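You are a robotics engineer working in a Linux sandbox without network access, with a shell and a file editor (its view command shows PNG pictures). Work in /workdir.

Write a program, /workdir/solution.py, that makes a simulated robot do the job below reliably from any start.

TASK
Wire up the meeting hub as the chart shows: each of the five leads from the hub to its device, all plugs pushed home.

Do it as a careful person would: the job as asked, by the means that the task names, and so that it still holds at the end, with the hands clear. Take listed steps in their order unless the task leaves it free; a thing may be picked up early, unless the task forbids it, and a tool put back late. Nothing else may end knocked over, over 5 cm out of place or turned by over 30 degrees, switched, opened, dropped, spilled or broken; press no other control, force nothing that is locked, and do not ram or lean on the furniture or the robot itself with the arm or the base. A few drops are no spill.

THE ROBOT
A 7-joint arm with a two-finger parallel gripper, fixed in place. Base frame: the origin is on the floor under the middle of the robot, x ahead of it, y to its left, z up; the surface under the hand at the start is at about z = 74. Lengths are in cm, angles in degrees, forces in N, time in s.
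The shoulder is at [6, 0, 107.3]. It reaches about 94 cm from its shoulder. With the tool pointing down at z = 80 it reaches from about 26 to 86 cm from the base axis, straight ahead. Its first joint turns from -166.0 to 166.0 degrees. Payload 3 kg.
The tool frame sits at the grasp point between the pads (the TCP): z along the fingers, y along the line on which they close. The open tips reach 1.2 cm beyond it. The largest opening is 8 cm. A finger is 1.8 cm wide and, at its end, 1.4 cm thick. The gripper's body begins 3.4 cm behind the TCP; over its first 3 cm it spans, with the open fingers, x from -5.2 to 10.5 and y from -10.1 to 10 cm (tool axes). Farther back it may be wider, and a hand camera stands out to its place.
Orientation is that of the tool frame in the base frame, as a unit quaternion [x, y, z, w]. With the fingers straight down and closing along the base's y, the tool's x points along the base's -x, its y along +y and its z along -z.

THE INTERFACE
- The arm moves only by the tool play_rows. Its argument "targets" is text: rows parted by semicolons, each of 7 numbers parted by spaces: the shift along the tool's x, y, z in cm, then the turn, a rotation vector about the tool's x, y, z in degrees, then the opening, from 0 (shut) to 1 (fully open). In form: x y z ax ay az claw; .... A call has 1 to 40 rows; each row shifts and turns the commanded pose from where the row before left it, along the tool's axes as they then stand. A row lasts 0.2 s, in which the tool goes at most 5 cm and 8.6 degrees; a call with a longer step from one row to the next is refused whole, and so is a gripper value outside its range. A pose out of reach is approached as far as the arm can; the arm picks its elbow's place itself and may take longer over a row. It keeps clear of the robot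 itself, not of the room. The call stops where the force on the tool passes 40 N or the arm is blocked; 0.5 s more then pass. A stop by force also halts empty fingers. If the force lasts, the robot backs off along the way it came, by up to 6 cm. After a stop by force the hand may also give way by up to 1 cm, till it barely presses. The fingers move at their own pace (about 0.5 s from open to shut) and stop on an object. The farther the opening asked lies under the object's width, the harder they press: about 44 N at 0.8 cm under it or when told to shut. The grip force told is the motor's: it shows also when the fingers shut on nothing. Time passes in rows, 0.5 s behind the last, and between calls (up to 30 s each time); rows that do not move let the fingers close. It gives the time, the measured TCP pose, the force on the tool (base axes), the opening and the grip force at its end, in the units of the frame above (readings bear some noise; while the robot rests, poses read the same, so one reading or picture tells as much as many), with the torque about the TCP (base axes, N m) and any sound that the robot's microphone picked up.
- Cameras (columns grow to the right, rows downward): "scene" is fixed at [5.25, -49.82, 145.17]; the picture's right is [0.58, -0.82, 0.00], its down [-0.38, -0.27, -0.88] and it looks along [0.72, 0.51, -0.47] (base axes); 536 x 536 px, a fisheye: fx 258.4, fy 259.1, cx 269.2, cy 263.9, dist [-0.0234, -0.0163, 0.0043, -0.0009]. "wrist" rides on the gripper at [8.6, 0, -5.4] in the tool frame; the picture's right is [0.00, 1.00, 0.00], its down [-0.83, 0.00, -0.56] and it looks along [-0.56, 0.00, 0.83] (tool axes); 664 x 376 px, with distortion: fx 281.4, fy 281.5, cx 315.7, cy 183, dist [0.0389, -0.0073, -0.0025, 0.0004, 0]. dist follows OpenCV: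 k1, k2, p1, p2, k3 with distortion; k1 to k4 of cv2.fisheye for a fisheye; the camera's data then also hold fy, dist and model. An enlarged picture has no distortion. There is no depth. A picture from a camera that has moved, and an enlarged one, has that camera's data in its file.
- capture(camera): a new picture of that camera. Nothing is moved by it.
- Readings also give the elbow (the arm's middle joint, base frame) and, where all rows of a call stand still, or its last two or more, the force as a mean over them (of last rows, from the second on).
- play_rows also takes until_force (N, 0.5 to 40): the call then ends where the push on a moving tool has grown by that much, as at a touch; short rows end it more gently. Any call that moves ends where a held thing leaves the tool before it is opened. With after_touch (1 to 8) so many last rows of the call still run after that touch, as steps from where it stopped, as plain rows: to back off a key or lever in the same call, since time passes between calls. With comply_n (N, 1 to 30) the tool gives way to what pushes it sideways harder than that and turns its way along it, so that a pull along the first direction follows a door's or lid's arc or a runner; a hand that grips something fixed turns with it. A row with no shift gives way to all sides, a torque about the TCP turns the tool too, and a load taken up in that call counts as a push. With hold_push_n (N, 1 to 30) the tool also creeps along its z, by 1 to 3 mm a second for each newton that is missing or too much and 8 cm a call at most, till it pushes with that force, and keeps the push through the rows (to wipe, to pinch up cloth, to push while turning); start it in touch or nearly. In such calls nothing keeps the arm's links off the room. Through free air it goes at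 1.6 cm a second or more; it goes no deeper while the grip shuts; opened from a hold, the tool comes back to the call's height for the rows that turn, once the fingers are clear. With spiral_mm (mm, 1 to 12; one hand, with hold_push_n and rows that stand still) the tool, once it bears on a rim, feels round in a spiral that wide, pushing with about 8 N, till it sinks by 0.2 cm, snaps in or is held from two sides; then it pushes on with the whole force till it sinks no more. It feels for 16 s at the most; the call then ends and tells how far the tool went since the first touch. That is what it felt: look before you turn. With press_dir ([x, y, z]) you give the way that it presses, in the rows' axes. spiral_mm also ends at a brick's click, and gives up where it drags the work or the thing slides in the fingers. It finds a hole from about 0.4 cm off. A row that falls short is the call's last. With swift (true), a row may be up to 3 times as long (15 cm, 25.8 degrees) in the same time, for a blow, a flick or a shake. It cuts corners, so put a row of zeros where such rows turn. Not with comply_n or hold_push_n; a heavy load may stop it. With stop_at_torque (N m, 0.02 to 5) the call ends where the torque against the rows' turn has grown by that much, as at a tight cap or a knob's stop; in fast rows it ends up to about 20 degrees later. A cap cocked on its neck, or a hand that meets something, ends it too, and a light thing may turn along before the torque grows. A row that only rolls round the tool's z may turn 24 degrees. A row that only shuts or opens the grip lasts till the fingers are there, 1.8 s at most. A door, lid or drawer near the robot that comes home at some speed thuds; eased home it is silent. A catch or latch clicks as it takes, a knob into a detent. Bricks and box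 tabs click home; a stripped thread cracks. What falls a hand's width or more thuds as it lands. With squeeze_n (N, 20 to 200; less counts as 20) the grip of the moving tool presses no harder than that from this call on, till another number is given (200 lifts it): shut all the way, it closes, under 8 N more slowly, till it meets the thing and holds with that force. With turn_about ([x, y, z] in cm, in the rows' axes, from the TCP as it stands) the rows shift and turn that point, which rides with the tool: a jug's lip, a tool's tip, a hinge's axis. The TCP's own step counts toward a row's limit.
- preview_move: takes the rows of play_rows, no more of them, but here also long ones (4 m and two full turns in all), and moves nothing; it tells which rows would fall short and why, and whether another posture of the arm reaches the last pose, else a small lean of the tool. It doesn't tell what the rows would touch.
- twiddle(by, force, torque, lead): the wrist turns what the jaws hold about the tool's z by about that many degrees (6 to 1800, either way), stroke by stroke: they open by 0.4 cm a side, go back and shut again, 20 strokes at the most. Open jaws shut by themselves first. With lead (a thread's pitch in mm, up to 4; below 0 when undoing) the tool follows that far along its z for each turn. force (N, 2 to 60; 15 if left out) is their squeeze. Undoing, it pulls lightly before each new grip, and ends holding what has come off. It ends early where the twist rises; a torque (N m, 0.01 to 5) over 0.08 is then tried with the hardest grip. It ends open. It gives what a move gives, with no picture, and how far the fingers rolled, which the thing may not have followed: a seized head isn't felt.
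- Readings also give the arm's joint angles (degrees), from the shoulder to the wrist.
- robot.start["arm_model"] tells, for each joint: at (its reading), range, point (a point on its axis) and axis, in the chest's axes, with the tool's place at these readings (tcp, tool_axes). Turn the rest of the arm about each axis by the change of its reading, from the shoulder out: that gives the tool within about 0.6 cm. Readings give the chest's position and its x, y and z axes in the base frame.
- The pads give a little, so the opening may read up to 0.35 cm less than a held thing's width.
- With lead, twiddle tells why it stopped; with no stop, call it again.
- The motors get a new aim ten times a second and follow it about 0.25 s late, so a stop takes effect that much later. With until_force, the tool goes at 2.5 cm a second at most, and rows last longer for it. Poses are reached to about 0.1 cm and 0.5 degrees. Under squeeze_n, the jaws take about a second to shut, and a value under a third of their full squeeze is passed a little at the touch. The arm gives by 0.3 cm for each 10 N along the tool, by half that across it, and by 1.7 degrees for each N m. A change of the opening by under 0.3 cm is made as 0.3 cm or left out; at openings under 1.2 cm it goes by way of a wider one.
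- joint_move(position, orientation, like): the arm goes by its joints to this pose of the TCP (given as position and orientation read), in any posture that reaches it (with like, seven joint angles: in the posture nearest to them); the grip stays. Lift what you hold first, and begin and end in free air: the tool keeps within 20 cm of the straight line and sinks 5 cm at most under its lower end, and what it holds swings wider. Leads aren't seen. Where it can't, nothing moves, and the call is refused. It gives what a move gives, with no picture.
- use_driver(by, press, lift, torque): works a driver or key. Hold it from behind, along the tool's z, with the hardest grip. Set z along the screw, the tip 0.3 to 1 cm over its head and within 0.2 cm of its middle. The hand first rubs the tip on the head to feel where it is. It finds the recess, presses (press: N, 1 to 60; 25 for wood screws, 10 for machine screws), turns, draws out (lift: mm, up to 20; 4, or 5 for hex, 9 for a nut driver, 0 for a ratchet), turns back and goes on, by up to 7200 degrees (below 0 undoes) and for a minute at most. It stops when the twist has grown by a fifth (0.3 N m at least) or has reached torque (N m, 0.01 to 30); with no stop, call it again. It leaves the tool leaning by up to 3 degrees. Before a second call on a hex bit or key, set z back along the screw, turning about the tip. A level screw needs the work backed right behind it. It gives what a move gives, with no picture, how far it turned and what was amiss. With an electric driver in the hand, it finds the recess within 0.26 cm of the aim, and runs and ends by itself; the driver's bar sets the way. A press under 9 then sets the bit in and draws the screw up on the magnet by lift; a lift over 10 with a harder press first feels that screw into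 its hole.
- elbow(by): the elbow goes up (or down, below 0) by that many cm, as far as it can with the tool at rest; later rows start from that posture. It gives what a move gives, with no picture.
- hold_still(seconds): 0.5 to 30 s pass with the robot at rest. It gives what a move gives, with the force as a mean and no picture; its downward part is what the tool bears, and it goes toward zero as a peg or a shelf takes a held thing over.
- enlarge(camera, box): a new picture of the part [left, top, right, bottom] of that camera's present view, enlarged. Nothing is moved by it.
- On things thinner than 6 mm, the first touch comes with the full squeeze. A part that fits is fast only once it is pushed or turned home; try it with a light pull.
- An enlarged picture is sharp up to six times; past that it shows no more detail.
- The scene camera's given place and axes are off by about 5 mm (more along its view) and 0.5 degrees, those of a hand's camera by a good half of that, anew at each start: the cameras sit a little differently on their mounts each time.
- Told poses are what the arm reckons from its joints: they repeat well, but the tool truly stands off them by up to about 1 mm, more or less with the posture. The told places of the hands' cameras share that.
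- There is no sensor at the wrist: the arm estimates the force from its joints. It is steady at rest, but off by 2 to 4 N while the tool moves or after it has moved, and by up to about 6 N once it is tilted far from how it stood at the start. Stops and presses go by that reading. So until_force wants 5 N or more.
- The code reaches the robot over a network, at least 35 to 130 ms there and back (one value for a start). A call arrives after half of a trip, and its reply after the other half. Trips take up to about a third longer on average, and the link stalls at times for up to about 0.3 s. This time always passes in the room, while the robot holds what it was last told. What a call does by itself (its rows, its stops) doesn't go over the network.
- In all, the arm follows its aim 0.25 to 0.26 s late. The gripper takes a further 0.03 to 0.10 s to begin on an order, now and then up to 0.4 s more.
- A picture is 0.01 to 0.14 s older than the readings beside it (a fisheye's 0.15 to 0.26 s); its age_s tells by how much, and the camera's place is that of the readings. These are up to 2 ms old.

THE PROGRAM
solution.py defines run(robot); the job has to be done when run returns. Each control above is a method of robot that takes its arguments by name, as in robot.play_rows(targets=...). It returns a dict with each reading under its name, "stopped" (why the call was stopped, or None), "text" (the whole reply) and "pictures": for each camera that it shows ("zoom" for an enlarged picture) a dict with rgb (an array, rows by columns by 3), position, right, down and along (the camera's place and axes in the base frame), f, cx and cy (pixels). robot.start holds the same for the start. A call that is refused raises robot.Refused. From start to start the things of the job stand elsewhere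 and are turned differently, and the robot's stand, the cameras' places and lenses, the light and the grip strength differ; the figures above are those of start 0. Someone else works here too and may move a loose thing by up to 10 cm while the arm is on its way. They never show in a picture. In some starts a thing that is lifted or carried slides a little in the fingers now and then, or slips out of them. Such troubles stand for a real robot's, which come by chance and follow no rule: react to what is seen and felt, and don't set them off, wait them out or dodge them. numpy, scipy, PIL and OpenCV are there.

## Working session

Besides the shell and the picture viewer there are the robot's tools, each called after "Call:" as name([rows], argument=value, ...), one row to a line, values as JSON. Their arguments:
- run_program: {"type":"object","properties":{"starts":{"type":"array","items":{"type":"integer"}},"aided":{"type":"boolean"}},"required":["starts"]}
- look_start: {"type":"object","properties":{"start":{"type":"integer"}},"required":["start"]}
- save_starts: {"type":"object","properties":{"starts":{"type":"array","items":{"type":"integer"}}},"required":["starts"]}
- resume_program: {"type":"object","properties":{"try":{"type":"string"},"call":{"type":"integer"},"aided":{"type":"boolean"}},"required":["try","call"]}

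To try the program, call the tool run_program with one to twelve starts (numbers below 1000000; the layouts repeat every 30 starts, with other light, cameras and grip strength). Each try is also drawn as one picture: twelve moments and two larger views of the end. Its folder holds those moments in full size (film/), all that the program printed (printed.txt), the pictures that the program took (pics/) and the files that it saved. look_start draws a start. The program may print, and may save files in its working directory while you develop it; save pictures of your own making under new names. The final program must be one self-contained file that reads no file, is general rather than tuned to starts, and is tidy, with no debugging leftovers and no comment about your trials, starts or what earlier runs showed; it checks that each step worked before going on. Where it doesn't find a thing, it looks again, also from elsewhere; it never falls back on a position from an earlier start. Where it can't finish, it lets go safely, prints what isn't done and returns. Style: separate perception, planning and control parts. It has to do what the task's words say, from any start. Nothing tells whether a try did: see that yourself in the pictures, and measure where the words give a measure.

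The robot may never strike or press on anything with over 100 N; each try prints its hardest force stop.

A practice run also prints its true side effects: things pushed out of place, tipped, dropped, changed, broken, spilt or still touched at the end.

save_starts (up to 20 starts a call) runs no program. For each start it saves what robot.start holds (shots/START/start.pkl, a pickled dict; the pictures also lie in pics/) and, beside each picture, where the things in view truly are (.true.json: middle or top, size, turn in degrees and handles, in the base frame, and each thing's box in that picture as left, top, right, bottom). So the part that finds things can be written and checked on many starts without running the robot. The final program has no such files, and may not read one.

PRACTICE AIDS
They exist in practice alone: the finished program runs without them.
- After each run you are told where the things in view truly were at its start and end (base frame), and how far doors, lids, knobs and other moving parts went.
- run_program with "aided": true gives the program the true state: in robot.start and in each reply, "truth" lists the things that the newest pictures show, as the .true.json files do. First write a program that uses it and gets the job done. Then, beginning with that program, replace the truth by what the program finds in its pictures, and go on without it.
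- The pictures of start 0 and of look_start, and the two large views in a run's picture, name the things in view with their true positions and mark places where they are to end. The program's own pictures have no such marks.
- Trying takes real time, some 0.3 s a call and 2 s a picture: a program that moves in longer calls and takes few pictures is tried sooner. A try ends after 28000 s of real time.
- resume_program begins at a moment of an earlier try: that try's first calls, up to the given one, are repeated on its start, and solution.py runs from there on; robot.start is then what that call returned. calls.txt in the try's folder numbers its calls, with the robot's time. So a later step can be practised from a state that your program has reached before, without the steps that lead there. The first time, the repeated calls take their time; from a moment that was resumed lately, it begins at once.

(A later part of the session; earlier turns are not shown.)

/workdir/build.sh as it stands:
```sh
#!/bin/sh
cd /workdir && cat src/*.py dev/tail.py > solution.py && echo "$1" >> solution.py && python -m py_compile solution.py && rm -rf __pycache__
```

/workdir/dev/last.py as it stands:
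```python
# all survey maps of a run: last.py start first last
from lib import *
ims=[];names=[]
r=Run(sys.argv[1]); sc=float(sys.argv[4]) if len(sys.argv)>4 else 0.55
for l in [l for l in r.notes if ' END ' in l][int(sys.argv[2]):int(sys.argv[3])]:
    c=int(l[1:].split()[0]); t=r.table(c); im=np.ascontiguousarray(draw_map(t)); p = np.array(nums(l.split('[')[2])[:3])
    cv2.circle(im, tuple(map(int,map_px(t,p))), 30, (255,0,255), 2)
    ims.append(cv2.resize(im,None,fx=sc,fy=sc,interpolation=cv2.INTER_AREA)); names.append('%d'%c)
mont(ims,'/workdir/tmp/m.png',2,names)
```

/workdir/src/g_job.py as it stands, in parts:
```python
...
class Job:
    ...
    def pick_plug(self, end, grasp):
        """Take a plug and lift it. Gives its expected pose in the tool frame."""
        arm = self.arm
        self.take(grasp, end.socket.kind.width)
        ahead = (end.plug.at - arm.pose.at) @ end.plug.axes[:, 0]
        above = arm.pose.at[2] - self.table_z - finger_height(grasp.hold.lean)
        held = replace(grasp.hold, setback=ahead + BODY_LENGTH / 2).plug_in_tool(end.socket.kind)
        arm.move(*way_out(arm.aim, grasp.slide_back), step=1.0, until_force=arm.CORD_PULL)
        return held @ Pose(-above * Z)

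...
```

```bash
cd /workdir/dev && grep -v "push\|plate\|fit\|chart\|seated" ../runs/018_start242/notes.txt | cut -c1-125 | sed 's/Hold(lean=//; s/setback=//; s/cost=//' | awk 'NR>2' | grep -v "^\[[0-9]* [0-9]*s\] in \[-0.[2-7]" | head -120; timeout 300 python last.py 242 0 16 0.55
```

```text
[58 56s] END the yellow lead at the hub [-10.5 -24.3   0.6] 6 0000000000
[58 56s] step plug_in 0.1 0.0 open 3.1 gap 0.0 back 1 15, 2.1, 0.0) [-11.1 -24.4   1.4] None 0
[63 68s] grip 1.43 [ 0.03  0.03 -0.  ] [-0.5  1.3 -1. ] [-38.9, 35.5, 14.0, 130.5, 5.9, 2.4, -40.0]
[70 86s] held [-0.01  0.01  0.01] [-0.2  0.2 -0.3] 1.43
[94 119s] END the green lead at its device [-5.3 15.5  0.6] 0 0000001000
[94 119s] step plug_in 0.0 0.0 open 2.8 gap 0.0 back 1 28, 2.85, 0.0) [-6.7 15.5  1.5] None 0
[103 135s] grip 1.11 [-0.05 -0.05  0.01] [-0.5  1.2 -1.5] [37.1, 41.0, -16.2, 131.0, 5.8, -16.0, 20.9]
[113 153s] held [0.03 0.   0.01] [ 0.6 -0.4 -0.2] 1.11
[136 186s] END the green lead at the hub [-5.   5.2  0.6] -39 1000001000
[136 186s] step drag_clear 9.6 6.6 open 1.5 gap 0.0 back 0 None [-13.   12.9   1.2] [-22.   19.4   1.2] 0
[145 200s] grip 0.3 [ 0.08 -0.03  0.01] [-0.   0.3  0.2] [16.9, 30.9, -0.1, 131.9, 0.0, 17.4, 58.3]
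[163 229s] END the white lead at its device [-3.   8.3  0.5] -11 1000001000
[163 229s] step plug_in 0.0 0.0 open 3.3 gap 0.0 back 1 28, 2.85, 0.0) [-4.3  8.6  1.5] None 0
[172 247s] grip 1.59 [-0.02  0.03 -0.01] [-0.1  1.  -0.8] [34.0, 42.0, -19.3, 129.3, 8.7, -13.3, 24.3]
[181 268s] held [-0.1  -0.04 -0.08] [ 0.  -2.2  1.5] 1.59
[184 276s] in [-0.14 -0.04 -0.03] [-1.7  0.8 -0.8] [] [-45.6, 41.9, 20.3, 119.4, -7.5, -1.8, -25.5]
[206 303s] END the yellow lead at its device [ -9.2 -34.6   0.6] -44 1000001010
[206 303s] step plug_in 0.0 0.0 open 3.1 gap 0.0 back 1 28, 2.85, 0.0) [-10.2 -33.7   1.5] None 0
[213 316s] grip 1.4 [ 0.07 -0.05  0.03] [ 0.8  0.1 -0.6] [-17.8, 42.3, -11.4, 125.8, 5.5, -14.1, 14.2]
[224 332s] held [0.03 0.   0.01] [ 0.1 -0.2  0. ] 1.4
[246 362s] END the red lead at its device [-10.   29.9   0.6] -23 1000001011
[246 362s] step plug_in 0.0 0.0 open 2.8 gap 0.0 back 1 28, 2.85, 0.0) [-11.3  30.4   1.5] None 0
[252 374s] grip 1.11 [-0.03  0.05 -0.02] [ 1.7  0.2 -1.1] [72.4, 47.3, -35.9, 121.3, -7.4, 7.7, 78.2]
[263 390s] held [ 0.03 -0.01 -0.01] [-0.2  0.1 -0.4] 1.11
[286 422s] END the orange lead at its device [-13.  -15.7   0.6] 0 1100001011
[286 422s] step plug_in 3.0 3.0 open 2.8 gap 0.5 back 4 28, 2.85, 0.0) [-14.3 -15.7   1.9] None 0
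[292 434s] grip 1.11 [ 0.03 -0.07 -0.06] [-0.7  0.9 -1. ] [-37.0, 35.6, 15.2, 146.1, -7.7, -26.2, -18.9]
[293 437s] TROUBLE stopped in row 7: the force on the tool changed by as much as was asked
[314 479s] END the red lead at the hub [-13.    3.3   0.6] -54 1100001011
[314 479s] step drag_clear 7.8 4.8 open 1.5 gap 0.0 back 0 None [-20.9  11.9   1.2] [-30.6   9.7   1.2] 0
[319 491s] grip 0.3 [ 0.03  0.01 -0.01] [0.9 1.6 1.1] [19.0, 24.5, -0.2, 146.6, 1.0, 8.9, 61.6]
[338 520s] END the orange lead at the hub [-19.6   0.1   0.6] 18 1100001011
[338 520s] step plug_in 1.0 1.0 open 2.8 gap 0.0 back 3 15, 2.1, 0.0) [-20.1  -0.1   1.4] None 0
[344 534s] grip 1.81 [-0.09  0.05  0.06] [ 1.   0.  -2.7] [-9.9, 26.7, 9.0, 155.8, -3.8, -16.6, -16.5]
[344 534s] TROUBLE the fingers closed to 1.81 cm, not on what was meant
[361 564s] END the green lead at the hub [-17.5   4.3   0.6] -74 1100001011
[361 564s] step plug_in 2.6 2.4 open 2.8 gap 0.5 back 1 15, 2.1, 0.0) [-17.7   4.8   1.8] None 0
[366 576s] grip 1.11 [ 0.04 -0.01  0.04] [ 0.6  0.2 -1.1] [42.7, 28.3, -28.8, 144.6, -10.3, 10.6, 101.0]
[374 587s] held [-0.01  0.    0.1 ] [-0.1  5.7 -0.1] 1.11
[398 621s] END the red lead at the hub [-15.9   7.7   0.6] -20 1110001011
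[398 621s] step plug_in 1.0 1.0 open 2.7 gap 0.0 back 1 15, 1.7, 0.4) [-16.    7.7   1.4] None 0
[404 632s] grip 1.11 [ 0.06 -0.   -0.01] [ 1.8 -0.4 -2.3] [30.0, 29.7, -15.0, 146.8, -0.1, -8.8, 29.3]
[412 644s] held [-0.   -0.01  0.01] [-0.8  0.8 -0.3] 1.11
[435 677s] END the orange lead at the hub [-19.7   0.1   0.6] 18 1111001011
[435 677s] step plug_in 4.4 1.9 open 2.3 gap 0.0 back 3 28, 2.85, 0.8) [-20.9  -0.3   1.5] None 0
[441 692s] grip 1.11 [ 0.09  0.01 -0.  ] [ 0.7  1.4 -0.2] [31.6, 25.9, -22.7, 143.3, 141.9, 19.9, -145.4]
[449 707s] held [ 0.02 -0.   -0.01] [-0.  -0.2 -0.2] 1.11
[475 745s] END the white lead at the hub [-19.4  18.3   0.5] 100 1111101011
[475 745s] step plug_in 4.0 4.0 open 3.3 gap 0.5 back 3 15, 2.1, 0.0) [-19.3  17.7   1.8] None 0
[480 756s] grip 1.59 [ 0.01 -0.04  0.01] [2.2 1.6 2. ] [-2.3, 28.7, 24.1, 141.3, 20.0, 10.5, -101.3]
[488 776s] held [ 0.02  0.02 -0.37] [-0.1 -6.7 -0.6] 1.59
[491 784s] in [-0.01 -0.03  0.02] [-0.9  0.5 -2.8] [] [0.4, 33.3, 0.1, 120.8, -1.1, 17.6, 1.7]
[505 800s] held [-0.07  0.   -0.02] [-0.1  4.1 -0.3] 1.57
[508 808s] in [-0.06  0.01 -0.04] [-0.3 -0.5 -0.6] [] [0.7, 33.0, -0.1, 123.4, 0.5, 11.2, 0.1]
[524 826s] held [-0.05  0.01 -0.12] [-0.3  1.7  0.3] 1.57
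[527 834s] in [-0.01 -0.04 -0.02] [ 0.2  0.3 -1.7] [] [1.8, 32.9, -1.0, 124.3, 2.4, 8.9, -1.2]
[534 844s] TROUBLE the plug did not go home
[561 888s] END the white lead at the hub [-6.8 -0.8  0.5] -17 1111101011
[561 888s] step plug_in 0.0 0.0 open 3.3 gap 0.0 back 1 15, 2.1, 0.0) [-7.4 -0.7  1.4] None 0
[570 904s] grip 1.7 [ 0.03  0.01 -0.01] [ 0.8 -0.3 -1.7] [12.6, 34.4, -9.9, 133.1, -1.5, -0.9, 23.0]
[583 922s] TROUBLE the plug is not seen as it should sit in the fingers
[594 953s] TROUBLE the force on the tool passed its limit at 52 N (the readings are from after the stop)
[610 972s] END the orange lead at its device [-16.4 -18.    0.6] -59 1111101011
[610 972s] step plug_in 2.0 2.0 open 2.8 gap 0.5 back 1 28, 2.85, 0.0) [-17.1 -16.8   1.9] None 0
[617 985s] grip 1.11 [-0.04  0.01 -0.05] [-1.4 -0.5  2.4] [30.8, 39.7, -37.7, 148.2, 6.4, -15.3, 56.2]
[629 1000s] held [-0.03 -0.01 -0.02] [-0.1 -0.2 -0.7] 1.11
[652 1032s] END the white lead at the hub [-23.7  13.8   0.5] 107 1111101111
[652 1032s] step plug_in 1.2 1.2 open 3.3 gap 0.0 back 1 15, 2.1, 0.0) [-23.5  13.2   1.4] None 0
[657 1045s] grip 1.62 [0.02 0.02 0.06] [ 0.4 -2.   1.4] [0.8, 24.1, 20.2, 147.9, 39.3, 11.0, -126.4]
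[664 1062s] held [ 0.03 -0.07 -0.06] [ -0.  -10.4   1.9] 1.62
[664 1062s] TROUBLE the plug sits askew in the fingers
[686 1104s] END the white lead at the hub [-8.8 -9.7  0.5] 18 1111101111
[686 1104s] step move_plug 5.4 2.4 open 2.8 gap 0.5 back 1 0, 0.6, 0.3) [-7.9 -9.4  1.6] None 0
[695 1118s] grip 0.92 [0.05 0.   0.07] [1.  1.5 1.7] [-9.2, 33.2, 1.2, 125.5, -1.5, 21.2, -24.6]
[695 1118s] TROUBLE the fingers closed to 0.92 cm, not on what was meant
[711 1146s] END the white lead at the hub [-8.9 -9.4  0.5] 19 1111101111
[711 1146s] step unplug 17.7 0.0 open 2.6 gap 0.5 back 3 15, 2.1, 0.0) [-2.1 -5.7  3.9] None 0
[719 1159s] grip 1.43 [ 0.    0.02 -0.05] [ 0.5  1.6 -1.8] [-4.5, 34.7, 1.0, 124.3, 2.2, 6.2, -5.9]
[750 1203s] END the white lead at the hub [-11.   -9.3   0.5] None 1111100111
[750 1203s] step drag_clear 13.6 10.6 open 1.5 gap 0.0 back 0 None [-13.8 -14.    1.2] [-24.   -7.    1.2] 0
[756 1216s] grip 0.3 [ 0.03 -0.01  0.02] [1.9 1.9 1.5] [-13.3, 29.5, -0.5, 135.0, 1.4, 15.6, 45.5]
[759 1220s] TROUBLE the cord could not be drawn all the way
[775 1249s] END the white lead at the hub [-10.6  -8.8   0.5] None 1111100111
[775 1249s] step drag_clear 18.6 10.6 open 1.5 gap 0.0 back 0 None [-13.6 -14.1   1.2] [-23.1  -6.6   1.2] 0
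[781 1263s] grip 0.3 [ 0.01 -0.02  0.  ] [0.9 0.4 1.3] [-12.9, 29.7, -1.0, 134.6, 1.6, 15.7, 42.9]
[784 1268s] TROUBLE the cord could not be drawn all the way
[800 1297s] END the white lead at the hub [-10.3  -8.6   0.5] None 1111100111
[800 1297s] step drag_clear 23.4 10.4 open 1.5 gap 0.0 back 0 None [-13.7 -14.    1.2] [-23.3  -6.3   1.2] 0
[806 1312s] grip 0.3 [0.02 0.02 0.02] [ 1.3 -0.5  0.4] [-13.0, 29.6, -0.7, 134.7, 1.3, 15.9, 45.6]
[809 1317s] TROUBLE the cord could not be drawn all the way
[825 1345s] END the white lead at the hub [-10.3  -8.3   0.5] None 1111100111
[825 1345s] step unplug 23.7 0.0 open 2.6 gap 0.5 back 3 28, 2.85, 0.0) [ -2.8 -38.1   4. ] None 0
[834 1360s] grip 1.4 [0.03 0.02 0.03] [-0.1  1.5 -0.8] [-55.2, 48.4, 24.2, 107.3, 5.7, 5.5, -47.8]
[868 1407s] END the white lead at the hub [-10.3  -8.4   0.5] None 1111100110
[868 1407s] step unplug 24.2 0.0 open 2.3 gap 0.5 back 3 28, 2.85, 0.0) [ -2.8 -16.4   4.1] None 0
[875 1419s] grip 1.11 [ 0.04 -0.04 -0.05] [ 1.1 -0.5  1.4] [-30.6, 38.7, 15.1, 127.4, -1.4, -11.5, -19.1]
[885 1442s] visit a place is out of reach
[909 1469s] END the yellow lead at its device [ -8.3 -38.    0.6] -29 1111100010
[909 1469s] step plug_in 0.0 0.0 open 3.1 gap 0.0 back 1 28, 2.85, 0.0) [ -9.5 -37.4   1.5] None 0
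[916 1483s] grip 1.4 [-0.01 -0.06  0.02] [ 1.9 -0.7 -0.3] [-39.0, 43.8, 4.5, 120.9, -1.1, -12.7, -6.1]
[926 1496s] held [ 0.07 -0.01  0.03] [0.3 1.4 0.9] 1.4
[949 1528s] END the white lead at the hub [-10.2  -8.4   0.5] None 1111100011
[949 1528s] step drag_clear 13.0 8.3 open 1.5 gap 0.0 back 0 None [-11.1 -17.6   1.2] [-19.3 -24.2   1.2] 0
[957 1542s] grip 0.3 [0.   0.09 0.01] [ 2.3 -0.8 -0.5] [-15.9, 32.7, -0.9, 128.0, 1.1, 19.3, 42.2]
[960 1549s] TROUBLE the cord could not be drawn all the way
[976 1577s] END the white lead at the hub [-10.1  -8.4   0.5] None 1111100011
[976 1577s] step drag_clear 7.0 3.7 open 1.5 gap 0.0 back 0 None [-11.7  -3.8   1.2] [-22.3  -8.4   1.2] 0
[984 1594s] grip 0.0 [ 0.01 -0.03 -0.01] [ 0.7 -0.3  1.6] [-1.1, 30.1, -0.8, 133.8, 1.4, 16.1, 59.3]
[984 1594s] TROUBLE the fingers closed to 0.0 cm, not on what was meant
[1000 1624s] END the orange lead at its device [-12.1 -21.5   0.6] -43 1111100011
[1000 1624s] step plug_in 0.0 0.0 open 2.8 gap 0.0 back 1 28, 2.85, 0.0) [-13.1 -20.6   1.5] None 0
[1006 1639s] grip 1.11 [ 0.03 -0.03  0.01] [ 0.6  0.2 -1.4] [5.2, 38.4, -19.2, 140.7, 11.4, -21.1, 23.9]
[1016 1654s] held [ 0.02 -0.02 -0.01] [-0.2  0.3 -0.9] 1.11
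[1039 1685s] END the white lead at the hub [-10.3  -7.5   0.5] 65 1111100111
[1039 1685s] step plug_in 2.1 2.1 open 3.3 gap 0.5 back 1 15, 2.1, 0.0) [-10.6  -8.    1.8] None 0
[1047 1699s] grip 0.95 [0.01 0.03 0.05] [ 1.9 -0.6  3.7] [-29.9, 32.2, 20.6, 133.0, 15.7, 13.8, -93.0]
[1047 1699s] TROUBLE the fingers closed to 0.95 cm, not on what was meant
[1050 1711s] SNAG [-10.8  -8.   24.4] [ 1.2  0.2 -3.4]
[1066 1732s] END the yellow lead at the hub [-5.  -5.3  0.6] 55 1111100111
[1066 1732s] step drag_clear 7.9 4.9 open 2.4 gap 0.0 back 0 None [-7.8 -9.1  1.2] [-10.4 -14.5   1.2] 0
```

View /workdir/tmp/m.png

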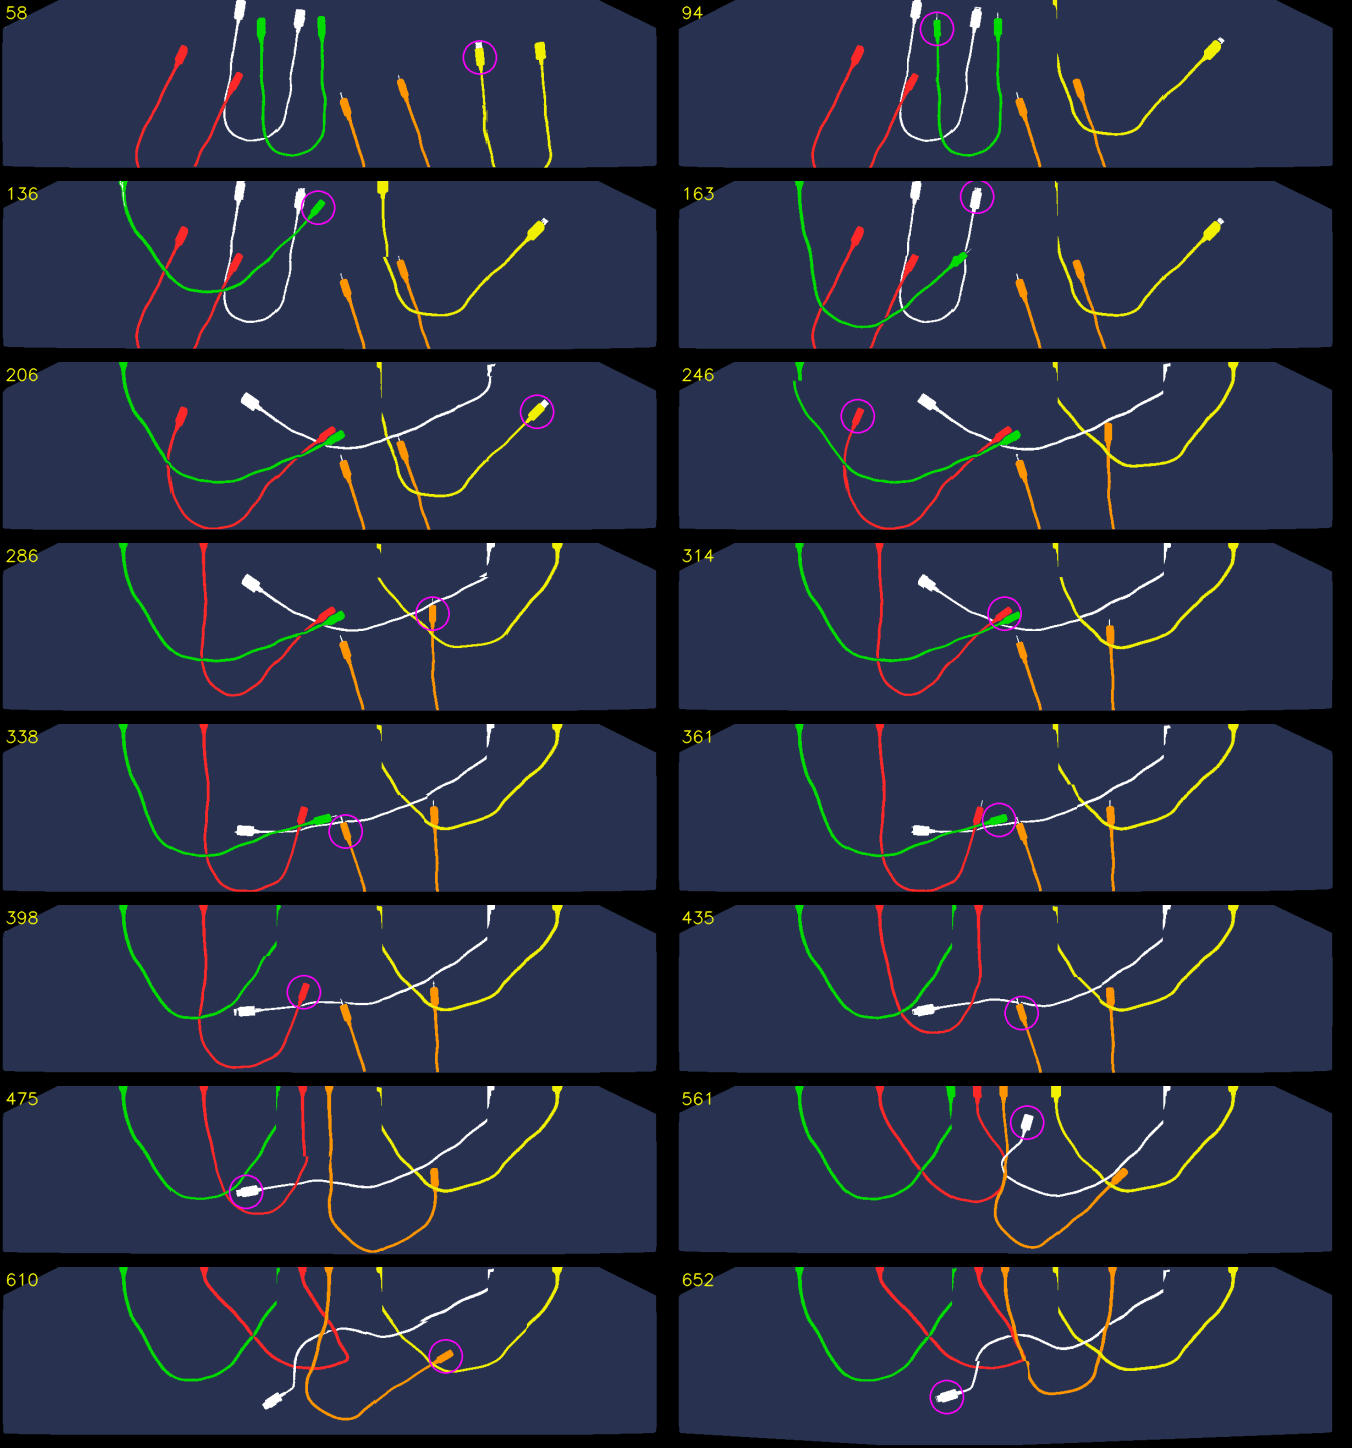

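```bash
cd /workdir && ./build.sh "Job.MOST_ROUNDS = 26"
```

```text
(no output)
```

Call:
run_program(starts=[272,273,274,275,276,277,279,280,281,282,283,285])

```text
start 272: the program ran to its end; ended at 1132 s after 687 calls; force stops 0; side effects: none; picture: runs/020_start272/film.png
truly, at the start (base frame, cm): green lead middle [49.0, 11.5, 74.3]; green plug middle [63.0, 17.4, 74.6], turned -88.0 degrees; green plug middle [63.2, 6.4, 74.6], turned -89.0 degrees; red lead middle [43.0, 32.9, 74.3]; red plug middle [58.1, 31.7, 74.6], turned -116.0 degrees; red plug middle [53.3, 21.8, 74.6], turned -117.0 degrees; orange lead middle [37.0, -7.5, 74.1]; orange plug middle [48.7, 2.1, 74.6], turned -72.0 degrees; orange plug middle [52.1, -8.4, 74.6], turned -72.0 degrees; white lead middle [51.6, 17.9, 74.2]; white plug middle [66.1, 21.2, 74.5], turned -99.0 degrees; white plug middle [64.4, 10.4, 74.5], turned -99.0 degrees; yellow lead middle [44.3, -29.2, 74.3]; yellow plug middle [57.7, -22.3, 74.6], turned -84.0 degrees; yellow plug middle [58.8, -33.3, 74.6], turned -84.0 degrees
truly, at the end (base frame, cm): green lead middle [60.5, 22.5, 76.8]; green plug middle [66.8, 13.8, 77.2], turned -90.0 degrees; red lead middle [53.3, 18.6, 75.1]; red plug middle [66.9, 9.4, 77.2], turned -90.0 degrees; orange lead middle [53.4, -3.9, 75.3]; orange plug middle [66.9, 5.0, 77.2], turned -90.0 degrees; orange plug middle [66.9, -14.5, 77.2], turned -90.0 degrees; white lead middle [60.0, -4.8, 76.8]; white plug middle [66.5, 0.7, 77.1], turned -95.0 degrees; white plug middle [66.6, -24.9, 77.2], turned -94.0 degrees; yellow lead middle [55.3, -19.6, 75.2]; yellow plug middle [66.8, -3.9, 77.2], turned -88.0 degrees; yellow plug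 middle [66.8, -36.2, 77.2], turned -90.0 degrees; sticky note pad middle [88.2, -34.0, 74.5], turned -86.0 degrees; sticky note pad middle [88.2, -45.0, 74.5], turned -97.0 degrees; sticky note pad middle [98.2, -34.0, 74.5], turned -93.0 degrees
All ten plugs are home.

start 273: the program ran to its end; ended at 767 s after 510 calls; force stops 0; side effects: none; picture: runs/020_start273/film.png
truly, at the start (base frame, cm): green lead middle [16.9, 45.9, 74.3]; green plug middle [26.2, 57.8, 74.6], turned -57.0 degrees; green plug middle [32.4, 47.6, 74.6], turned -59.0 degrees; red lead middle [0.9, 62.9, 74.3]; red plug middle [5.0, 77.5, 74.6], turned -37.0 degrees; red plug middle [13.8, 70.9, 74.6], turned -37.0 degrees; orange lead middle [38.4, 33.0, 74.3]; orange plug middle [45.6, 46.3, 74.6], turned -50.0 degrees; orange plug middle [52.7, 38.0, 74.6], turned -50.0 degrees; white lead middle [24.8, 35.8, 74.3]; white plug middle [26.7, 49.6, 74.5], turned -39.0 degrees; white plug middle [38.0, 45.0, 74.5], turned -34.0 degrees; yellow lead middle [44.0, 12.7, 74.2]; yellow plug middle [49.3, 26.9, 74.6], turned -41.0 degrees; yellow plug middle [57.5, 19.6, 74.6], turned -41.0 degrees
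truly, at the end (base frame, cm): green lead middle [15.6, 61.6, 75.3]; red lead middle [19.5, 57.0, 75.3]; orange lead middle [38.2, 37.4, 75.2]; orange plug middle [54.0, 40.5, 77.2], turned -45.0 degrees; white lead middle [43.2, 33.1, 75.3]; white plug middle [43.1, 51.1, 77.2], turned -45.0 degrees; white plug middle [61.3, 33.0, 77.2], turned -45.0 degrees; yellow lead middle [49.7, 28.4, 75.6]; yellow plug middle [46.4, 48.1, 77.2], turned -45.0 degrees; yellow plug middle [69.3, 25.2, 77.2], turned -45.0 degrees; sticky note pad middle [82.9, 41.9, 74.5], turned -41.0 degrees; sticky note pad middle [90.6, 34.1, 74.5], turned -52.0 degrees; sticky note pad middle [89.9, 48.9, 74.5], turned -48.0 degrees; sticky note pad middle [97.7, 41.2, 74.5], turned -39.0 degrees
All ten plugs are home.

start 274: the program ran to its end; ended at 749 s after 520 calls; force stops 0; side effects: none; picture: runs/020_start274/film.png
truly, at the start (base frame, cm): green lead middle [39.0, 30.3, 74.3]; green plug middle [51.0, 39.6, 74.6], turned -74.0 degrees; green plug middle [54.1, 29.1, 74.6], turned -74.0 degrees; red lead middle [32.6, 43.2, 74.3]; red plug middle [47.4, 46.4, 74.6], turned -99.0 degrees; red plug middle [45.7, 35.6, 74.6], turned -100.0 degrees; orange lead middle [38.5, -3.3, 74.3]; orange plug middle [52.4, 3.2, 74.6], turned -86.0 degrees; orange plug middle [52.8, -7.8, 74.6], turned -85.0 degrees; white lead middle [40.0, 6.9, 74.3]; white plug middle [54.3, 7.5, 74.5], turned -104.0 degrees; white plug middle [51.7, -3.2, 74.5], turned -104.0 degrees; yellow lead middle [33.7, -14.8, 74.4]; yellow plug middle [42.9, -2.8, 74.6], turned -62.0 degrees; yellow plug middle [48.5, -12.2, 74.6], turned -58.0 degrees
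truly, at the end (base frame, cm): green lead middle [44.5, 38.2, 75.4]; green plug middle [56.9, 52.5, 77.2], turned -90.0 degrees; green plug middle [56.9, 23.8, 77.2], turned -90.0 degrees; red lead middle [43.3, 28.1, 75.2]; red plug middle [56.9, 37.5, 77.2], turned -90.0 degrees; red plug middle [56.9, 19.4, 77.2], turned -90.0 degrees; orange lead middle [43.5, 3.9, 75.2]; orange plug middle [56.9, 15.0, 77.2], turned -90.0 degrees; orange plug middle [56.8, -4.5, 77.2], turned -91.0 degrees; white lead middle [44.4, 0.1, 75.6]; white plug middle [56.6, 10.6, 77.2], turned -90.0 degrees; white plug middle [56.6, -15.0, 77.2], turned -91.0 degrees; yellow lead middle [45.2, -10.1, 75.4]; yellow plug middle [56.8, 6.1, 77.2], turned -89.0 degrees; yellow plug middle [56.8, -26.2, 77.2], turned -91.0 degrees; sticky note pad middle [78.2, -24.0, 74.5], turned -86.0 degrees
All ten plugs are home.

start 275: the program ran to its end; ended at 1548 s after 969 calls; force stops 1, the hardest at 40 N; side effects: none; picture: runs/020_start275/film.png
truly, at the start (base frame, cm): green lead middle [44.6, 39.6, 74.4]; green plug middle [59.8, 42.8, 74.6], turned -96.0 degrees; green plug middle [57.3, 32.2, 74.6], turned -98.0 degrees; red lead middle [31.3, 46.5, 74.0]; red plug middle [42.5, 56.3, 74.6], turned -69.0 degrees; red plug middle [46.6, 46.1, 74.6], turned -72.0 degrees; orange lead middle [41.2, 0.1, 74.3]; orange plug middle [51.3, 11.4, 74.6], turned -63.0 degrees; orange plug middle [56.3, 1.6, 74.6], turned -63.0 degrees; white lead middle [40.2, 28.6, 74.3]; white plug middle [54.2, 27.9, 74.5], turned -120.0 degrees; white plug middle [51.1, 17.3, 74.5], turned -114.0 degrees; yellow lead middle [38.4, -16.1, 74.3]; yellow plug middle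 [51.4, -8.4, 74.6], turned -81.0 degrees; yellow plug middle [53.1, -19.3, 74.6], turned -81.0 degrees
truly, at the end (base frame, cm): green lead middle [43.5, 50.4, 74.7]; green plug middle [61.9, 57.5, 77.2], turned -90.0 degrees; green plug middle [48.0, 34.3, 74.6], turned -124.0 degrees; red lead middle [51.6, 30.0, 76.0]; red plug middle [61.9, 42.5, 77.2], turned -90.0 degrees; red plug middle [61.9, 24.4, 77.2], turned 56.0 degrees; orange lead middle [45.4, 0.6, 74.8]; orange plug middle [49.5, 16.6, 74.8], turned -38.0 degrees; orange plug middle [61.9, 0.5, 77.2], turned -90.0 degrees; white lead middle [47.6, 8.3, 75.1]; white plug middle [45.2, 32.5, 75.0], turned 68.0 degrees; white plug middle [61.6, -10.0, 77.2], turned -91.0 degrees; yellow lead middle [50.2, -5.3, 75.4]; yellow plug middle [61.8, 11.1, 77.2], turned -89.0 degrees; yellow plug middle [61.8, -21.2, 77.2], turned -91.0 degrees
Not done: the green lead at the hub, the orange lead at the hub, the white lead at the hub.

start 276: the program ran to its end; ended at 922 s after 605 calls; force stops 0; side effects: none; picture: runs/020_start276/film.png
truly, at the start (base frame, cm): green lead middle [38.5, 36.4, 74.3]; green plug middle [53.6, 35.5, 74.6], turned -115.0 degrees; green plug middle [49.0, 25.5, 74.6], turned -115.0 degrees; red lead middle [43.5, 54.4, 74.3]; red plug middle [58.2, 58.2, 74.6], turned -97.0 degrees; red plug middle [56.9, 47.3, 74.6], turned -97.0 degrees; orange lead middle [31.5, 9.4, 74.0]; orange plug middle [45.4, 15.3, 74.6], turned -88.0 degrees; orange plug middle [45.7, 4.4, 74.6], turned -88.0 degrees; white lead middle [42.0, 8.3, 74.4]; white plug middle [51.1, 19.6, 74.5], turned -60.0 degrees; white plug middle [56.6, 10.1, 74.5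], turned -60.0 degrees; yellow lead middle [32.6, -13.4, 74.1]; yellow plug middle [41.9, -1.5, 74.6], turned -60.0 degrees; yellow plug middle [47.5, -11.0, 74.6], turned -60.0 degrees
truly, at the end (base frame, cm): green lead middle [49.5, 38.4, 75.3]; green plug middle [61.9, 23.8, 77.2], turned -90.0 degrees; red lead middle [48.2, 28.5, 75.4]; red plug middle [61.9, 37.5, 77.2], turned -90.0 degrees; red plug middle [61.9, 19.4, 77.2], turned -90.0 degrees; orange lead middle [48.3, 5.7, 75.4]; orange plug middle [61.9, 15.0, 77.2], turned -90.0 degrees; orange plug middle [61.9, -4.5, 77.2], turned -90.0 degrees; white lead middle [49.1, -2.4, 75.3]; white plug middle [61.6, 10.6, 77.2], turned -90.0 degrees; white plug middle [61.6, -15.0, 77.2], turned -90.0 degrees; yellow lead middle [50.3, -10.1, 75.4]; yellow plug middle [61.8, 6.1, 77.2], turned -88.0 degrees; yellow plug middle [61.8, -26.2, 77.2], turned -90.0 degrees; sticky note pad middle [83.2, -24.0, 74.5], turned -86.0 degrees; sticky note pad middle [83.2, -35.0, 74.5], turned -97.0 degrees
All ten plugs are home.

start 277: the program ran to its end; ended at 767 s after 515 calls; force stops 0; side effects: none; picture: runs/020_start277/film.png
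truly, at the start (base frame, cm): green lead middle [45.2, 39.8, 74.3]; green plug middle [59.8, 43.8, 74.6], turned -96.0 degrees; green plug middle [58.6, 32.9, 74.6], turned -96.0 degrees; red lead middle [38.1, 46.4, 74.3]; red plug middle [52.4, 51.3, 74.6], turned -92.0 degrees; red plug middle [51.9, 40.3, 74.6], turned -93.0 degrees; orange lead middle [41.2, 16.7, 74.3]; orange plug middle [56.0, 20.6, 74.6], turned -98.0 degrees; orange plug middle [54.5, 9.8, 74.6], turned -99.0 degrees; white lead middle [45.7, 26.4, 74.3]; white plug middle [60.7, 26.5, 74.5], turned -112.0 degrees; white plug middle [56.5, 16.2, 74.5], turned -108.0 degrees; yellow lead middle [39.5, 4.0, 74.3]; yellow plug middle [54.3, 1.0, 74.6], turned -119.0 degrees; yellow plug middle [48.4, -7.9, 74.6], turned -125.0 degrees
truly, at the end (base frame, cm): green lead middle [54.4, 43.3, 75.5]; green plug middle [66.9, 57.5, 77.2], turned -90.0 degrees; red lead middle [53.2, 33.3, 75.2]; orange lead middle [53.4, 10.9, 75.3]; orange plug middle [66.9, 0.5, 77.2], turned -90.0 degrees; white lead middle [54.0, 2.5, 75.4]; white plug middle [66.6, 15.6, 77.2], turned -90.0 degrees; white plug middle [66.6, -10.0, 77.2], turned -91.0 degrees; yellow lead middle [55.2, -5.1, 75.2]; yellow plug middle [66.8, 11.2, 77.2], turned -90.0 degrees; yellow plug middle [66.8, -21.2, 77.2], turned -91.0 degrees; sticky note pad middle [88.2, -19.0, 74.5], turned -86.0 degrees; sticky note pad middle [88.2, -30.0, 74.5], turned -97.0 degrees; sticky note pad middle [98.2, -19.0, 74.5], turned -93.0 degrees; sticky note pad middle [98.2, -30.0, 74.5], turned -84.0 degrees
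All ten plugs are home.

start 279: the program ran to its end; ended at 709 s after 496 calls; force stops 0; side effects: none; picture: runs/020_start279/film.png
truly, at the start (base frame, cm): green lead middle [34.9, 26.5, 74.3]; green plug middle [48.9, 32.3, 74.6], turned -89.0 degrees; green plug middle [49.2, 21.3, 74.6], turned -89.0 degrees; red lead middle [26.9, 36.0, 74.1]; red plug middle [41.4, 40.3, 74.6], turned -95.0 degrees; red plug middle [40.5, 29.3, 74.6], turned -95.0 degrees; orange lead middle [37.1, -1.7, 74.3]; orange plug middle [48.1, 8.9, 74.6], turned -66.0 degrees; orange plug middle [52.2, -1.6, 74.6], turned -69.0 degrees; white lead middle [34.7, 11.4, 74.3]; white plug middle [50.4, 13.7, 74.5], turned -104.0 degrees; white plug middle [45.7, 1.8, 74.5], turned -103.0 degrees; yellow lead middle [35.1, -22.3, 74.3]; yellow plug middle [50.2, -21.8, 74.6], turned -109.0 degrees; yellow plug middle [46.5, -32.2, 74.6], turned -109.0 degrees
truly, at the end (base frame, cm): green lead middle [44.5, 33.5, 75.4]; red lead middle [43.3, 22.7, 75.2]; orange lead middle [43.3, -0.1, 75.2]; orange plug middle [56.9, -9.5, 77.2], turned -90.0 degrees; white lead middle [44.0, -6.9, 75.5]; white plug middle [56.6, 5.6, 77.2], turned -90.0 degrees; white plug middle [56.6, -20.0, 77.2], turned -90.0 degrees; yellow lead middle [45.2, -15.0, 75.4]; yellow plug middle [56.8, 1.2, 77.2], turned -90.0 degrees; yellow plug middle [56.8, -31.2, 77.2], turned -91.0 degrees; sticky note pad middle [78.2, -29.0, 74.5], turned -86.0 degrees; sticky note pad middle [78.2, -40.0, 74.5], turned -97.0 degrees; sticky note pad middle [88.2, -29.0, 74.5], turned -93.0 degrees; sticky note pad middle [88.2, -40.0, 74.5], turned -84.0 degrees; wiring chart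 middle [83.7, -1.5, 87.3], turned -89.0 degrees
All ten plugs are home.

start 280: the program ran to its end; ended at 750 s after 477 calls; force stops 0; side effects: none; picture: runs/020_start280/film.png
truly, at the start (base frame, cm): green lead middle [39.7, 37.6, 74.4]; green plug middle [55.0, 37.4, 74.6], turned -112.0 degrees; green plug middle [50.7, 27.8, 74.6], turned -110.0 degrees; red lead middle [38.8, 41.5, 74.3]; red plug middle [47.5, 52.8, 74.6], turned -69.0 degrees; orange lead middle [39.5, -1.2, 74.3]; orange plug middle [54.1, 2.8, 74.6], turned -96.0 degrees; orange plug middle [52.9, -8.1, 74.6], turned -96.0 degrees; white lead middle [40.7, 15.1, 74.2]; white plug middle [54.8, 19.8, 74.5], turned -93.0 degrees; white plug middle [54.2, 8.8, 74.5], turned -93.0 degrees; yellow lead middle [31.0, -8.4, 74.0]; yellow plug middle [45.6, -5.5, 74.6], turned -100.0 degrees; yellow plug middle [43.9, -16.4, 74.6], turned -99.0 degrees
truly, at the end (base frame, cm): green lead middle [49.5, 37.9, 75.3]; red lead middle [48.3, 27.7, 75.4]; orange lead middle [48.8, 3.5, 75.2]; orange plug middle [61.9, -4.5, 77.2], turned -90.0 degrees; white lead middle [49.1, -0.9, 75.4]; white plug middle [61.6, 10.6, 77.2], turned -90.0 degrees; white plug middle [61.6, -15.0, 77.2], turned -91.0 degrees; yellow lead middle [50.2, -10.2, 75.5]; yellow plug middle [61.8, 6.2, 77.2], turned -89.0 degrees; yellow plug middle [61.8, -26.2, 77.2], turned -91.0 degrees; sticky note pad middle [83.2, -24.0, 74.5], turned -86.0 degrees; sticky note pad middle [83.2, -35.0, 74.5], turned -97.0 degrees; sticky note pad middle [93.2, -24.0, 74.5], turned -93.0 degrees; sticky note pad middle [93.2, -35.0, 74.5], turned -84.0 degrees
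All ten plugs are home.

start 281: the program ran to its end; ended at 753 s after 514 calls; force stops 0; side effects: none; picture: runs/020_start281/film.png
truly, at the start (base frame, cm): green lead middle [26.1, 45.9, 74.3]; green plug middle [30.9, 60.3, 74.6], turned -40.0 degrees; green plug middle [39.4, 53.3, 74.6], turned -40.0 degrees; red lead middle [12.6, 52.6, 74.3]; red plug middle [10.3, 67.5, 74.6], turned -12.0 degrees; red plug middle [21.0, 65.2, 74.6], turned -12.0 degrees; orange lead middle [52.8, 20.1, 74.3]; orange plug middle [54.3, 35.2, 74.6], turned -27.0 degrees; orange plug middle [64.1, 30.3, 74.6], turned -27.0 degrees; white lead middle [35.9, 31.1, 74.2]; white plug middle [38.0, 45.8, 74.5], turned -30.0 degrees; white plug middle [47.6, 40.4, 74.5], turned -30.0 degrees; yellow lead middle [53.0, 11.6, 74.4]; yellow plug middle [64.4, 21.5, 74.7], turned -68.0 degrees; yellow plug middle [68.1, 11.2, 74.6], turned -71.0 degrees
truly, at the end (base frame, cm): green lead middle [22.5, 54.6, 75.2]; green plug middle [20.8, 73.8, 77.2], turned -45.0 degrees; green plug middle [41.1, 53.5, 77.2], turned -45.0 degrees; red lead middle [28.6, 46.7, 75.4]; red plug middle [31.4, 63.2, 77.2], turned -45.0 degrees; red plug middle [44.2, 50.4, 77.2], turned -45.0 degrees; orange lead middle [48.3, 29.4, 75.3]; orange plug middle [47.3, 47.3, 77.2], turned -44.0 degrees; orange plug middle [61.1, 33.5, 77.2], turned -45.0 degrees; white lead middle [50.7, 25.7, 75.4]; white plug middle [50.2, 44.0, 77.2], turned -45.0 degrees; white plug middle [68.3, 25.9, 77.2], turned -45.0 degrees; yellow lead middle [55.9, 22.8, 75.4]; yellow plug middle [53.5, 41.1, 77.2], turned -45.0 degrees; yellow plug middle [76.4, 18.2, 77.2], turned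 -46.0 degrees; sticky note pad middle [89.9, 34.8, 74.5], turned -41.0 degrees
All ten plugs are home.

start 282: the program ran to its end; ended at 809 s after 530 calls; force stops 0; side effects: none; picture: runs/020_start282/film.png
truly, at the start (base frame, cm): green lead middle [16.0, 56.6, 74.3]; green plug middle [29.2, 64.2, 74.6], turned -81.0 degrees; green plug middle [30.8, 53.3, 74.6], turned -81.0 degrees; red lead middle [5.4, 71.6, 74.3]; red plug middle [16.6, 81.8, 74.6], turned -69.0 degrees; red plug middle [20.6, 71.5, 74.6], turned -69.0 degrees; orange lead middle [38.4, 34.8, 74.3]; orange plug middle [43.4, 49.0, 74.6], turned -44.0 degrees; orange plug middle [51.8, 41.9, 74.6], turned -41.0 degrees; white lead middle [31.3, 42.1, 74.3]; white plug middle [40.3, 54.6, 74.5], turned -55.0 degrees; white plug middle [45.6, 44.4, 74.5], turned -54.0 degrees; yellow lead middle [51.9, 21.6, 74.3]; yellow plug middle [65.1, 28.9, 74.6], turned -82.0 degrees; yellow plug middle [66.6, 18.0, 74.6], turned -82.0 degrees
truly, at the end (base frame, cm): green lead middle [21.9, 62.1, 75.3]; green plug middle [20.8, 80.9, 77.2], turned -45.0 degrees; green plug middle [41.0, 60.5, 77.2], turned -46.0 degrees; red lead middle [28.1, 54.2, 75.4]; red plug middle [31.4, 70.3, 77.2], turned -45.0 degrees; red plug middle [44.2, 57.5, 77.2], turned -45.0 degrees; orange lead middle [45.4, 37.2, 75.2]; orange plug middle [47.3, 54.4, 77.2], turned -45.0 degrees; orange plug middle [61.1, 40.6, 77.2], turned -45.0 degrees; white lead middle [50.4, 33.0, 75.6]; white plug middle [50.2, 51.0, 77.3], turned -44.0 degrees; white plug middle [68.3, 33.0, 77.2], turned -45.0 degrees; yellow lead middle [56.7, 28.4, 75.4]; yellow plug middle [53.5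, 48.1, 77.2], turned -44.0 degrees; yellow plug middle [76.4, 25.2, 77.2], turned -45.0 degrees; sticky note pad middle [89.9, 41.9, 74.5], turned -41.0 degrees
All ten plugs are home.

start 283: the program ran to its end; ended at 825 s after 544 calls; force stops 0; side effects: none; picture: runs/020_start283/film.png
truly, at the start (base frame, cm): green lead middle [26.5, 38.8, 74.3]; green plug middle [30.0, 53.6, 74.6], turned -36.0 degrees; green plug middle [39.0, 47.3, 74.6], turned -39.0 degrees; red lead middle [16.2, 60.4, 74.3]; red plug middle [22.6, 74.1, 74.6], turned -46.0 degrees; red plug middle [30.2, 66.1, 74.6], turned -46.0 degrees; orange lead middle [49.3, 27.5, 74.3]; orange plug middle [52.3, 41.6, 74.6], turned -27.0 degrees; orange plug middle [62.1, 36.6, 74.6], turned -27.0 degrees; white lead middle [34.2, 43.5, 74.2]; white plug middle [41.5, 56.7, 74.5], turned -50.0 degrees; white plug middle [48.2, 48.0, 74.5], turned -48.0 degrees; yellow lead middle [40.4, 17.0, 73.9]; yellow plug middle [46.6, 30.8, 74.6], turned -46.0 degrees; yellow plug middle [54.3, 22.9, 74.6], turned -46.0 degrees
truly, at the end (base frame, cm): green lead middle [21.8, 62.4, 75.4]; red lead middle [28.8, 54.0, 74.9]; orange lead middle [42.4, 43.1, 75.6]; orange plug middle [61.1, 40.6, 77.2], turned -46.0 degrees; white lead middle [50.7, 32.9, 75.2]; white plug middle [50.2, 51.1, 77.2], turned -44.0 degrees; white plug middle [68.3, 33.0, 77.2], turned -46.0 degrees; yellow lead middle [56.8, 28.4, 75.3]; yellow plug middle [53.5, 48.1, 77.2], turned -45.0 degrees; yellow plug middle [76.4, 25.2, 77.2], turned -45.0 degrees; sticky note pad middle [89.9, 41.9, 74.5], turned -41.0 degrees; sticky note pad middle [97.7, 34.1, 74.5], turned -52.0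 degrees; sticky note pad middle [97.0, 48.9, 74.5], turned -48.0 degrees; sticky note pad middle [104.8, 41.2, 74.5], turned -39.0 degrees
All ten plugs are home.

start 285: the program ran to its end; ended at 851 s after 574 calls; force stops 0; side effects: none; picture: runs/020_start285/film.png
truly, at the start (base frame, cm): green lead middle [23.1, 47.1, 74.5]; green plug middle [29.9, 59.8, 74.6], turned -42.0 degrees; green plug middle [38.0, 52.4, 74.6], turned -43.0 degrees; red lead middle [-4.9, 67.4, 74.3]; red plug middle [5.0, 78.9, 74.6], turned -62.0 degrees; red plug middle [10.2, 69.2, 74.6], turned -62.0 degrees; orange lead middle [21.7, 34.7, 74.3]; orange plug middle [32.8, 44.9, 74.6], turned -69.0 degrees; orange plug middle [36.8, 34.7, 74.6], turned -67.0 degrees; white lead middle [28.8, 40.0, 74.2]; white plug middle [33.0, 54.5, 74.5], turned -44.0 degrees; white plug middle [41.5, 47.4, 74.5], turned -40.0 degrees; yellow lead middle [56.3, 13.5, 74.3]; yellow plug middle [53.4, 28.3, 74.6], turned -10.0 degrees; yellow plug middle [64.3, 26.4, 74.6], turned -10.0 degrees
truly, at the end (base frame, cm): green lead middle [16.4, 61.5, 75.2]; green plug middle [13.7, 80.9, 77.2], turned -44.0 degrees; green plug middle [34.0, 60.6, 77.2], turned -45.0 degrees; red lead middle [19.6, 56.9, 75.2]; red plug middle [24.2, 70.2, 77.1], turned -45.0 degrees; red plug middle [37.1, 57.5, 77.2], turned -45.0 degrees; orange lead middle [37.9, 37.6, 75.2]; orange plug middle [40.2, 54.4, 77.2], turned -45.0 degrees; orange plug middle [54.0, 40.6, 77.2], turned -45.0 degrees; white lead middle [43.4, 32.9, 75.6]; white plug middle [43.2, 51.1, 77.3], turned -45.0 degrees; white plug middle [61.3, 33.0, 77.2], turned -45.0 degrees; yellow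 lead middle [49.7, 28.3, 75.4]; yellow plug middle [46.4, 48.1, 77.2], turned -44.0 degrees; yellow plug middle [69.3, 25.2, 77.2], turned -45.0 degrees; sticky note pad middle [82.9, 41.9, 74.5], turned -41.0 degrees
All ten plugs are home.
```

```bash
cd /workdir/dev && timeout 100 python summ.py 020 && timeout 300 python last.py 275 0 20 0.55
```

```text
020_start272 72:yH+ 108:wD+ 148:gD~drag 172:yD+ 210:rD+ 251:wH+ 290:rH~drag 314:rH+ 352:oH+ 389:oD~drag 412:oD+ 457:gH~drag 482:gD <489 stopped in row 5: F changed by a> 510:gH+ 548:gD <557 stopped in row 3: F changed by a> 586:gD <594 stopped in row 5: F changed by a> 612:gD <619 stopped in row 3: F changed by a> 636:gD+ wall 1968 cpu 57 | seated 10 x -0.02..0.20 sh 0.77 fit 0.48
020_start273 73:wD+ 110:wH+ 149:yD+ 189:oD+ 229:rH+ 269:rD+ 311:gD+ 354:gH+ 391:oH+ 433:yH~drag 457:yH+ wall 1157 cpu 38 | seated 10 x 0.01..0.13 sh 0.87 fit 0.53
020_start274 79:wH+ 118:gD+ 159:yD+ 196:wD~move 227:oH+ 267:rH+ 302:yH+ 343:wD+ 387:rD+ 427:oD+ 469:gH+ wall 1167 cpu 42 | seated 10 x 0.07..0.23 sh 0.88 fit 0.56
020_start275 76:gD+ 116:yD+ 154:oD+ 195:yH+ 232:wD+ 275:oH+ 314:wH~drag 340:gH~move 370:rH+ 408:rD+ 449:wH~drag 473:gH~move 501:wH~drag 525:gH~noplate+ 571:wH~unpl 612:wH~unpl 652:wH~unpl 691:oH <707 the plug sits askew in the fingers> 730:wH <746 the plug is not seen as it should sit in the fingers> 769:wH~drag 794:rH <808 the plug is not seen as it should sit in the fingers> 831:oH~drag 854:rH <868 the plug is not seen as it should sit in the fingers> 891:wH?~drag 915:rH+ 958:gH~drag wall 3033 cpu 82 | seated 6 x -0.85..0.26 sh 0.00 fit 0.37
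020_start276 73:gD+ 113:wD+ 156:wH+ 192:rH+ 234:rD~drag 262:rD+ 301:gH+ 338:oH+ 375:yH+ 415:yD~drag 440:yD+ 485:oD~drag 509:oD <519 refused> <521 refused> <523 refused> <525 refused> <527 a pose was not reached> 547:oD+ wall 1333 cpu 48 | seated 10 x 0.09..0.19 sh 0.86 fit 0.50
020_start277 76:wD+ 115:wH+ 154:gD+ 193:oH+ 230:rH+ 264:yD+ 306:rD+ 346:gH+ 383:yH+ 421:oD <436 the plug is held too short for this socket> 460:oD+ wall 1169 cpu 38 | seated 10 x -0.05..0.09 sh 0.77 fit 0.53
020_start279 83:oD+ 123:gD+~spiral 166:yD+ 206:yH+ 245:wD+ 287:gH+ 324:wH+ 366:oH+ 404:rH+ 444:rD+ wall 1093 cpu 35 | seated 10 x 0.04..0.11 sh 0.84 fit 0.55
020_start280 77:wD+ 116:wH+ 155:oH+ 194:rH+ 229:yD+ 268:gH+ 304:gD+ 347:rD+ 387:yH+~spiral 424:oD+ wall 1185 cpu 37 | seated 10 x 0.11..0.18 sh 0.64 fit 0.42
020_start281 72:yD+ 111:yH+ 151:wD+ 191:wH+ 230:rH+ 269:oH+ 308:gH+ 350:gD+ 394:rD+ 433:oD?~drag 460:oD+ wall 1171 cpu 39 | seated 10 x 0.01..0.10 sh 0.88 fit 0.45
020_start282 74:oD+ 115:oH+ 152:yD+ 189:gD+ 229:yH~move 260:wD+ 299:yH+ 335:wH+~spiral 379:rH+ 417:rD~drag 441:rD+ 483:gH+ wall 1230 cpu 41 | seated 10 x 0.03..0.17 sh 0.82 fit 0.51
020_start283 73:wD+ 113:gD+ 150:oD+ 193:yD+ 230:wH+ 272:oH+ 312:rH+ 353:rD+ 392:gH~move 424:yH+ 461:gH <471 stopped in row 3: F changed by a> <480 SNAG> 496:gH+ wall 1395 cpu 44 | seated 10 x 0.07..0.16 sh 0.86 fit 0.47
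020_start285 76:gD+ 117:gH~move 151:oH+ 188:oD+ 235:yD+ 279:yH~move 306:wD+ 345:gH+ 384:yH+ 421:wH~drag 448:wH+ 485:rH+ 523:rD+ wall 1292 cpu 46 | seated 10 x -0.07..0.15 sh 0.78 fit 0.48
```

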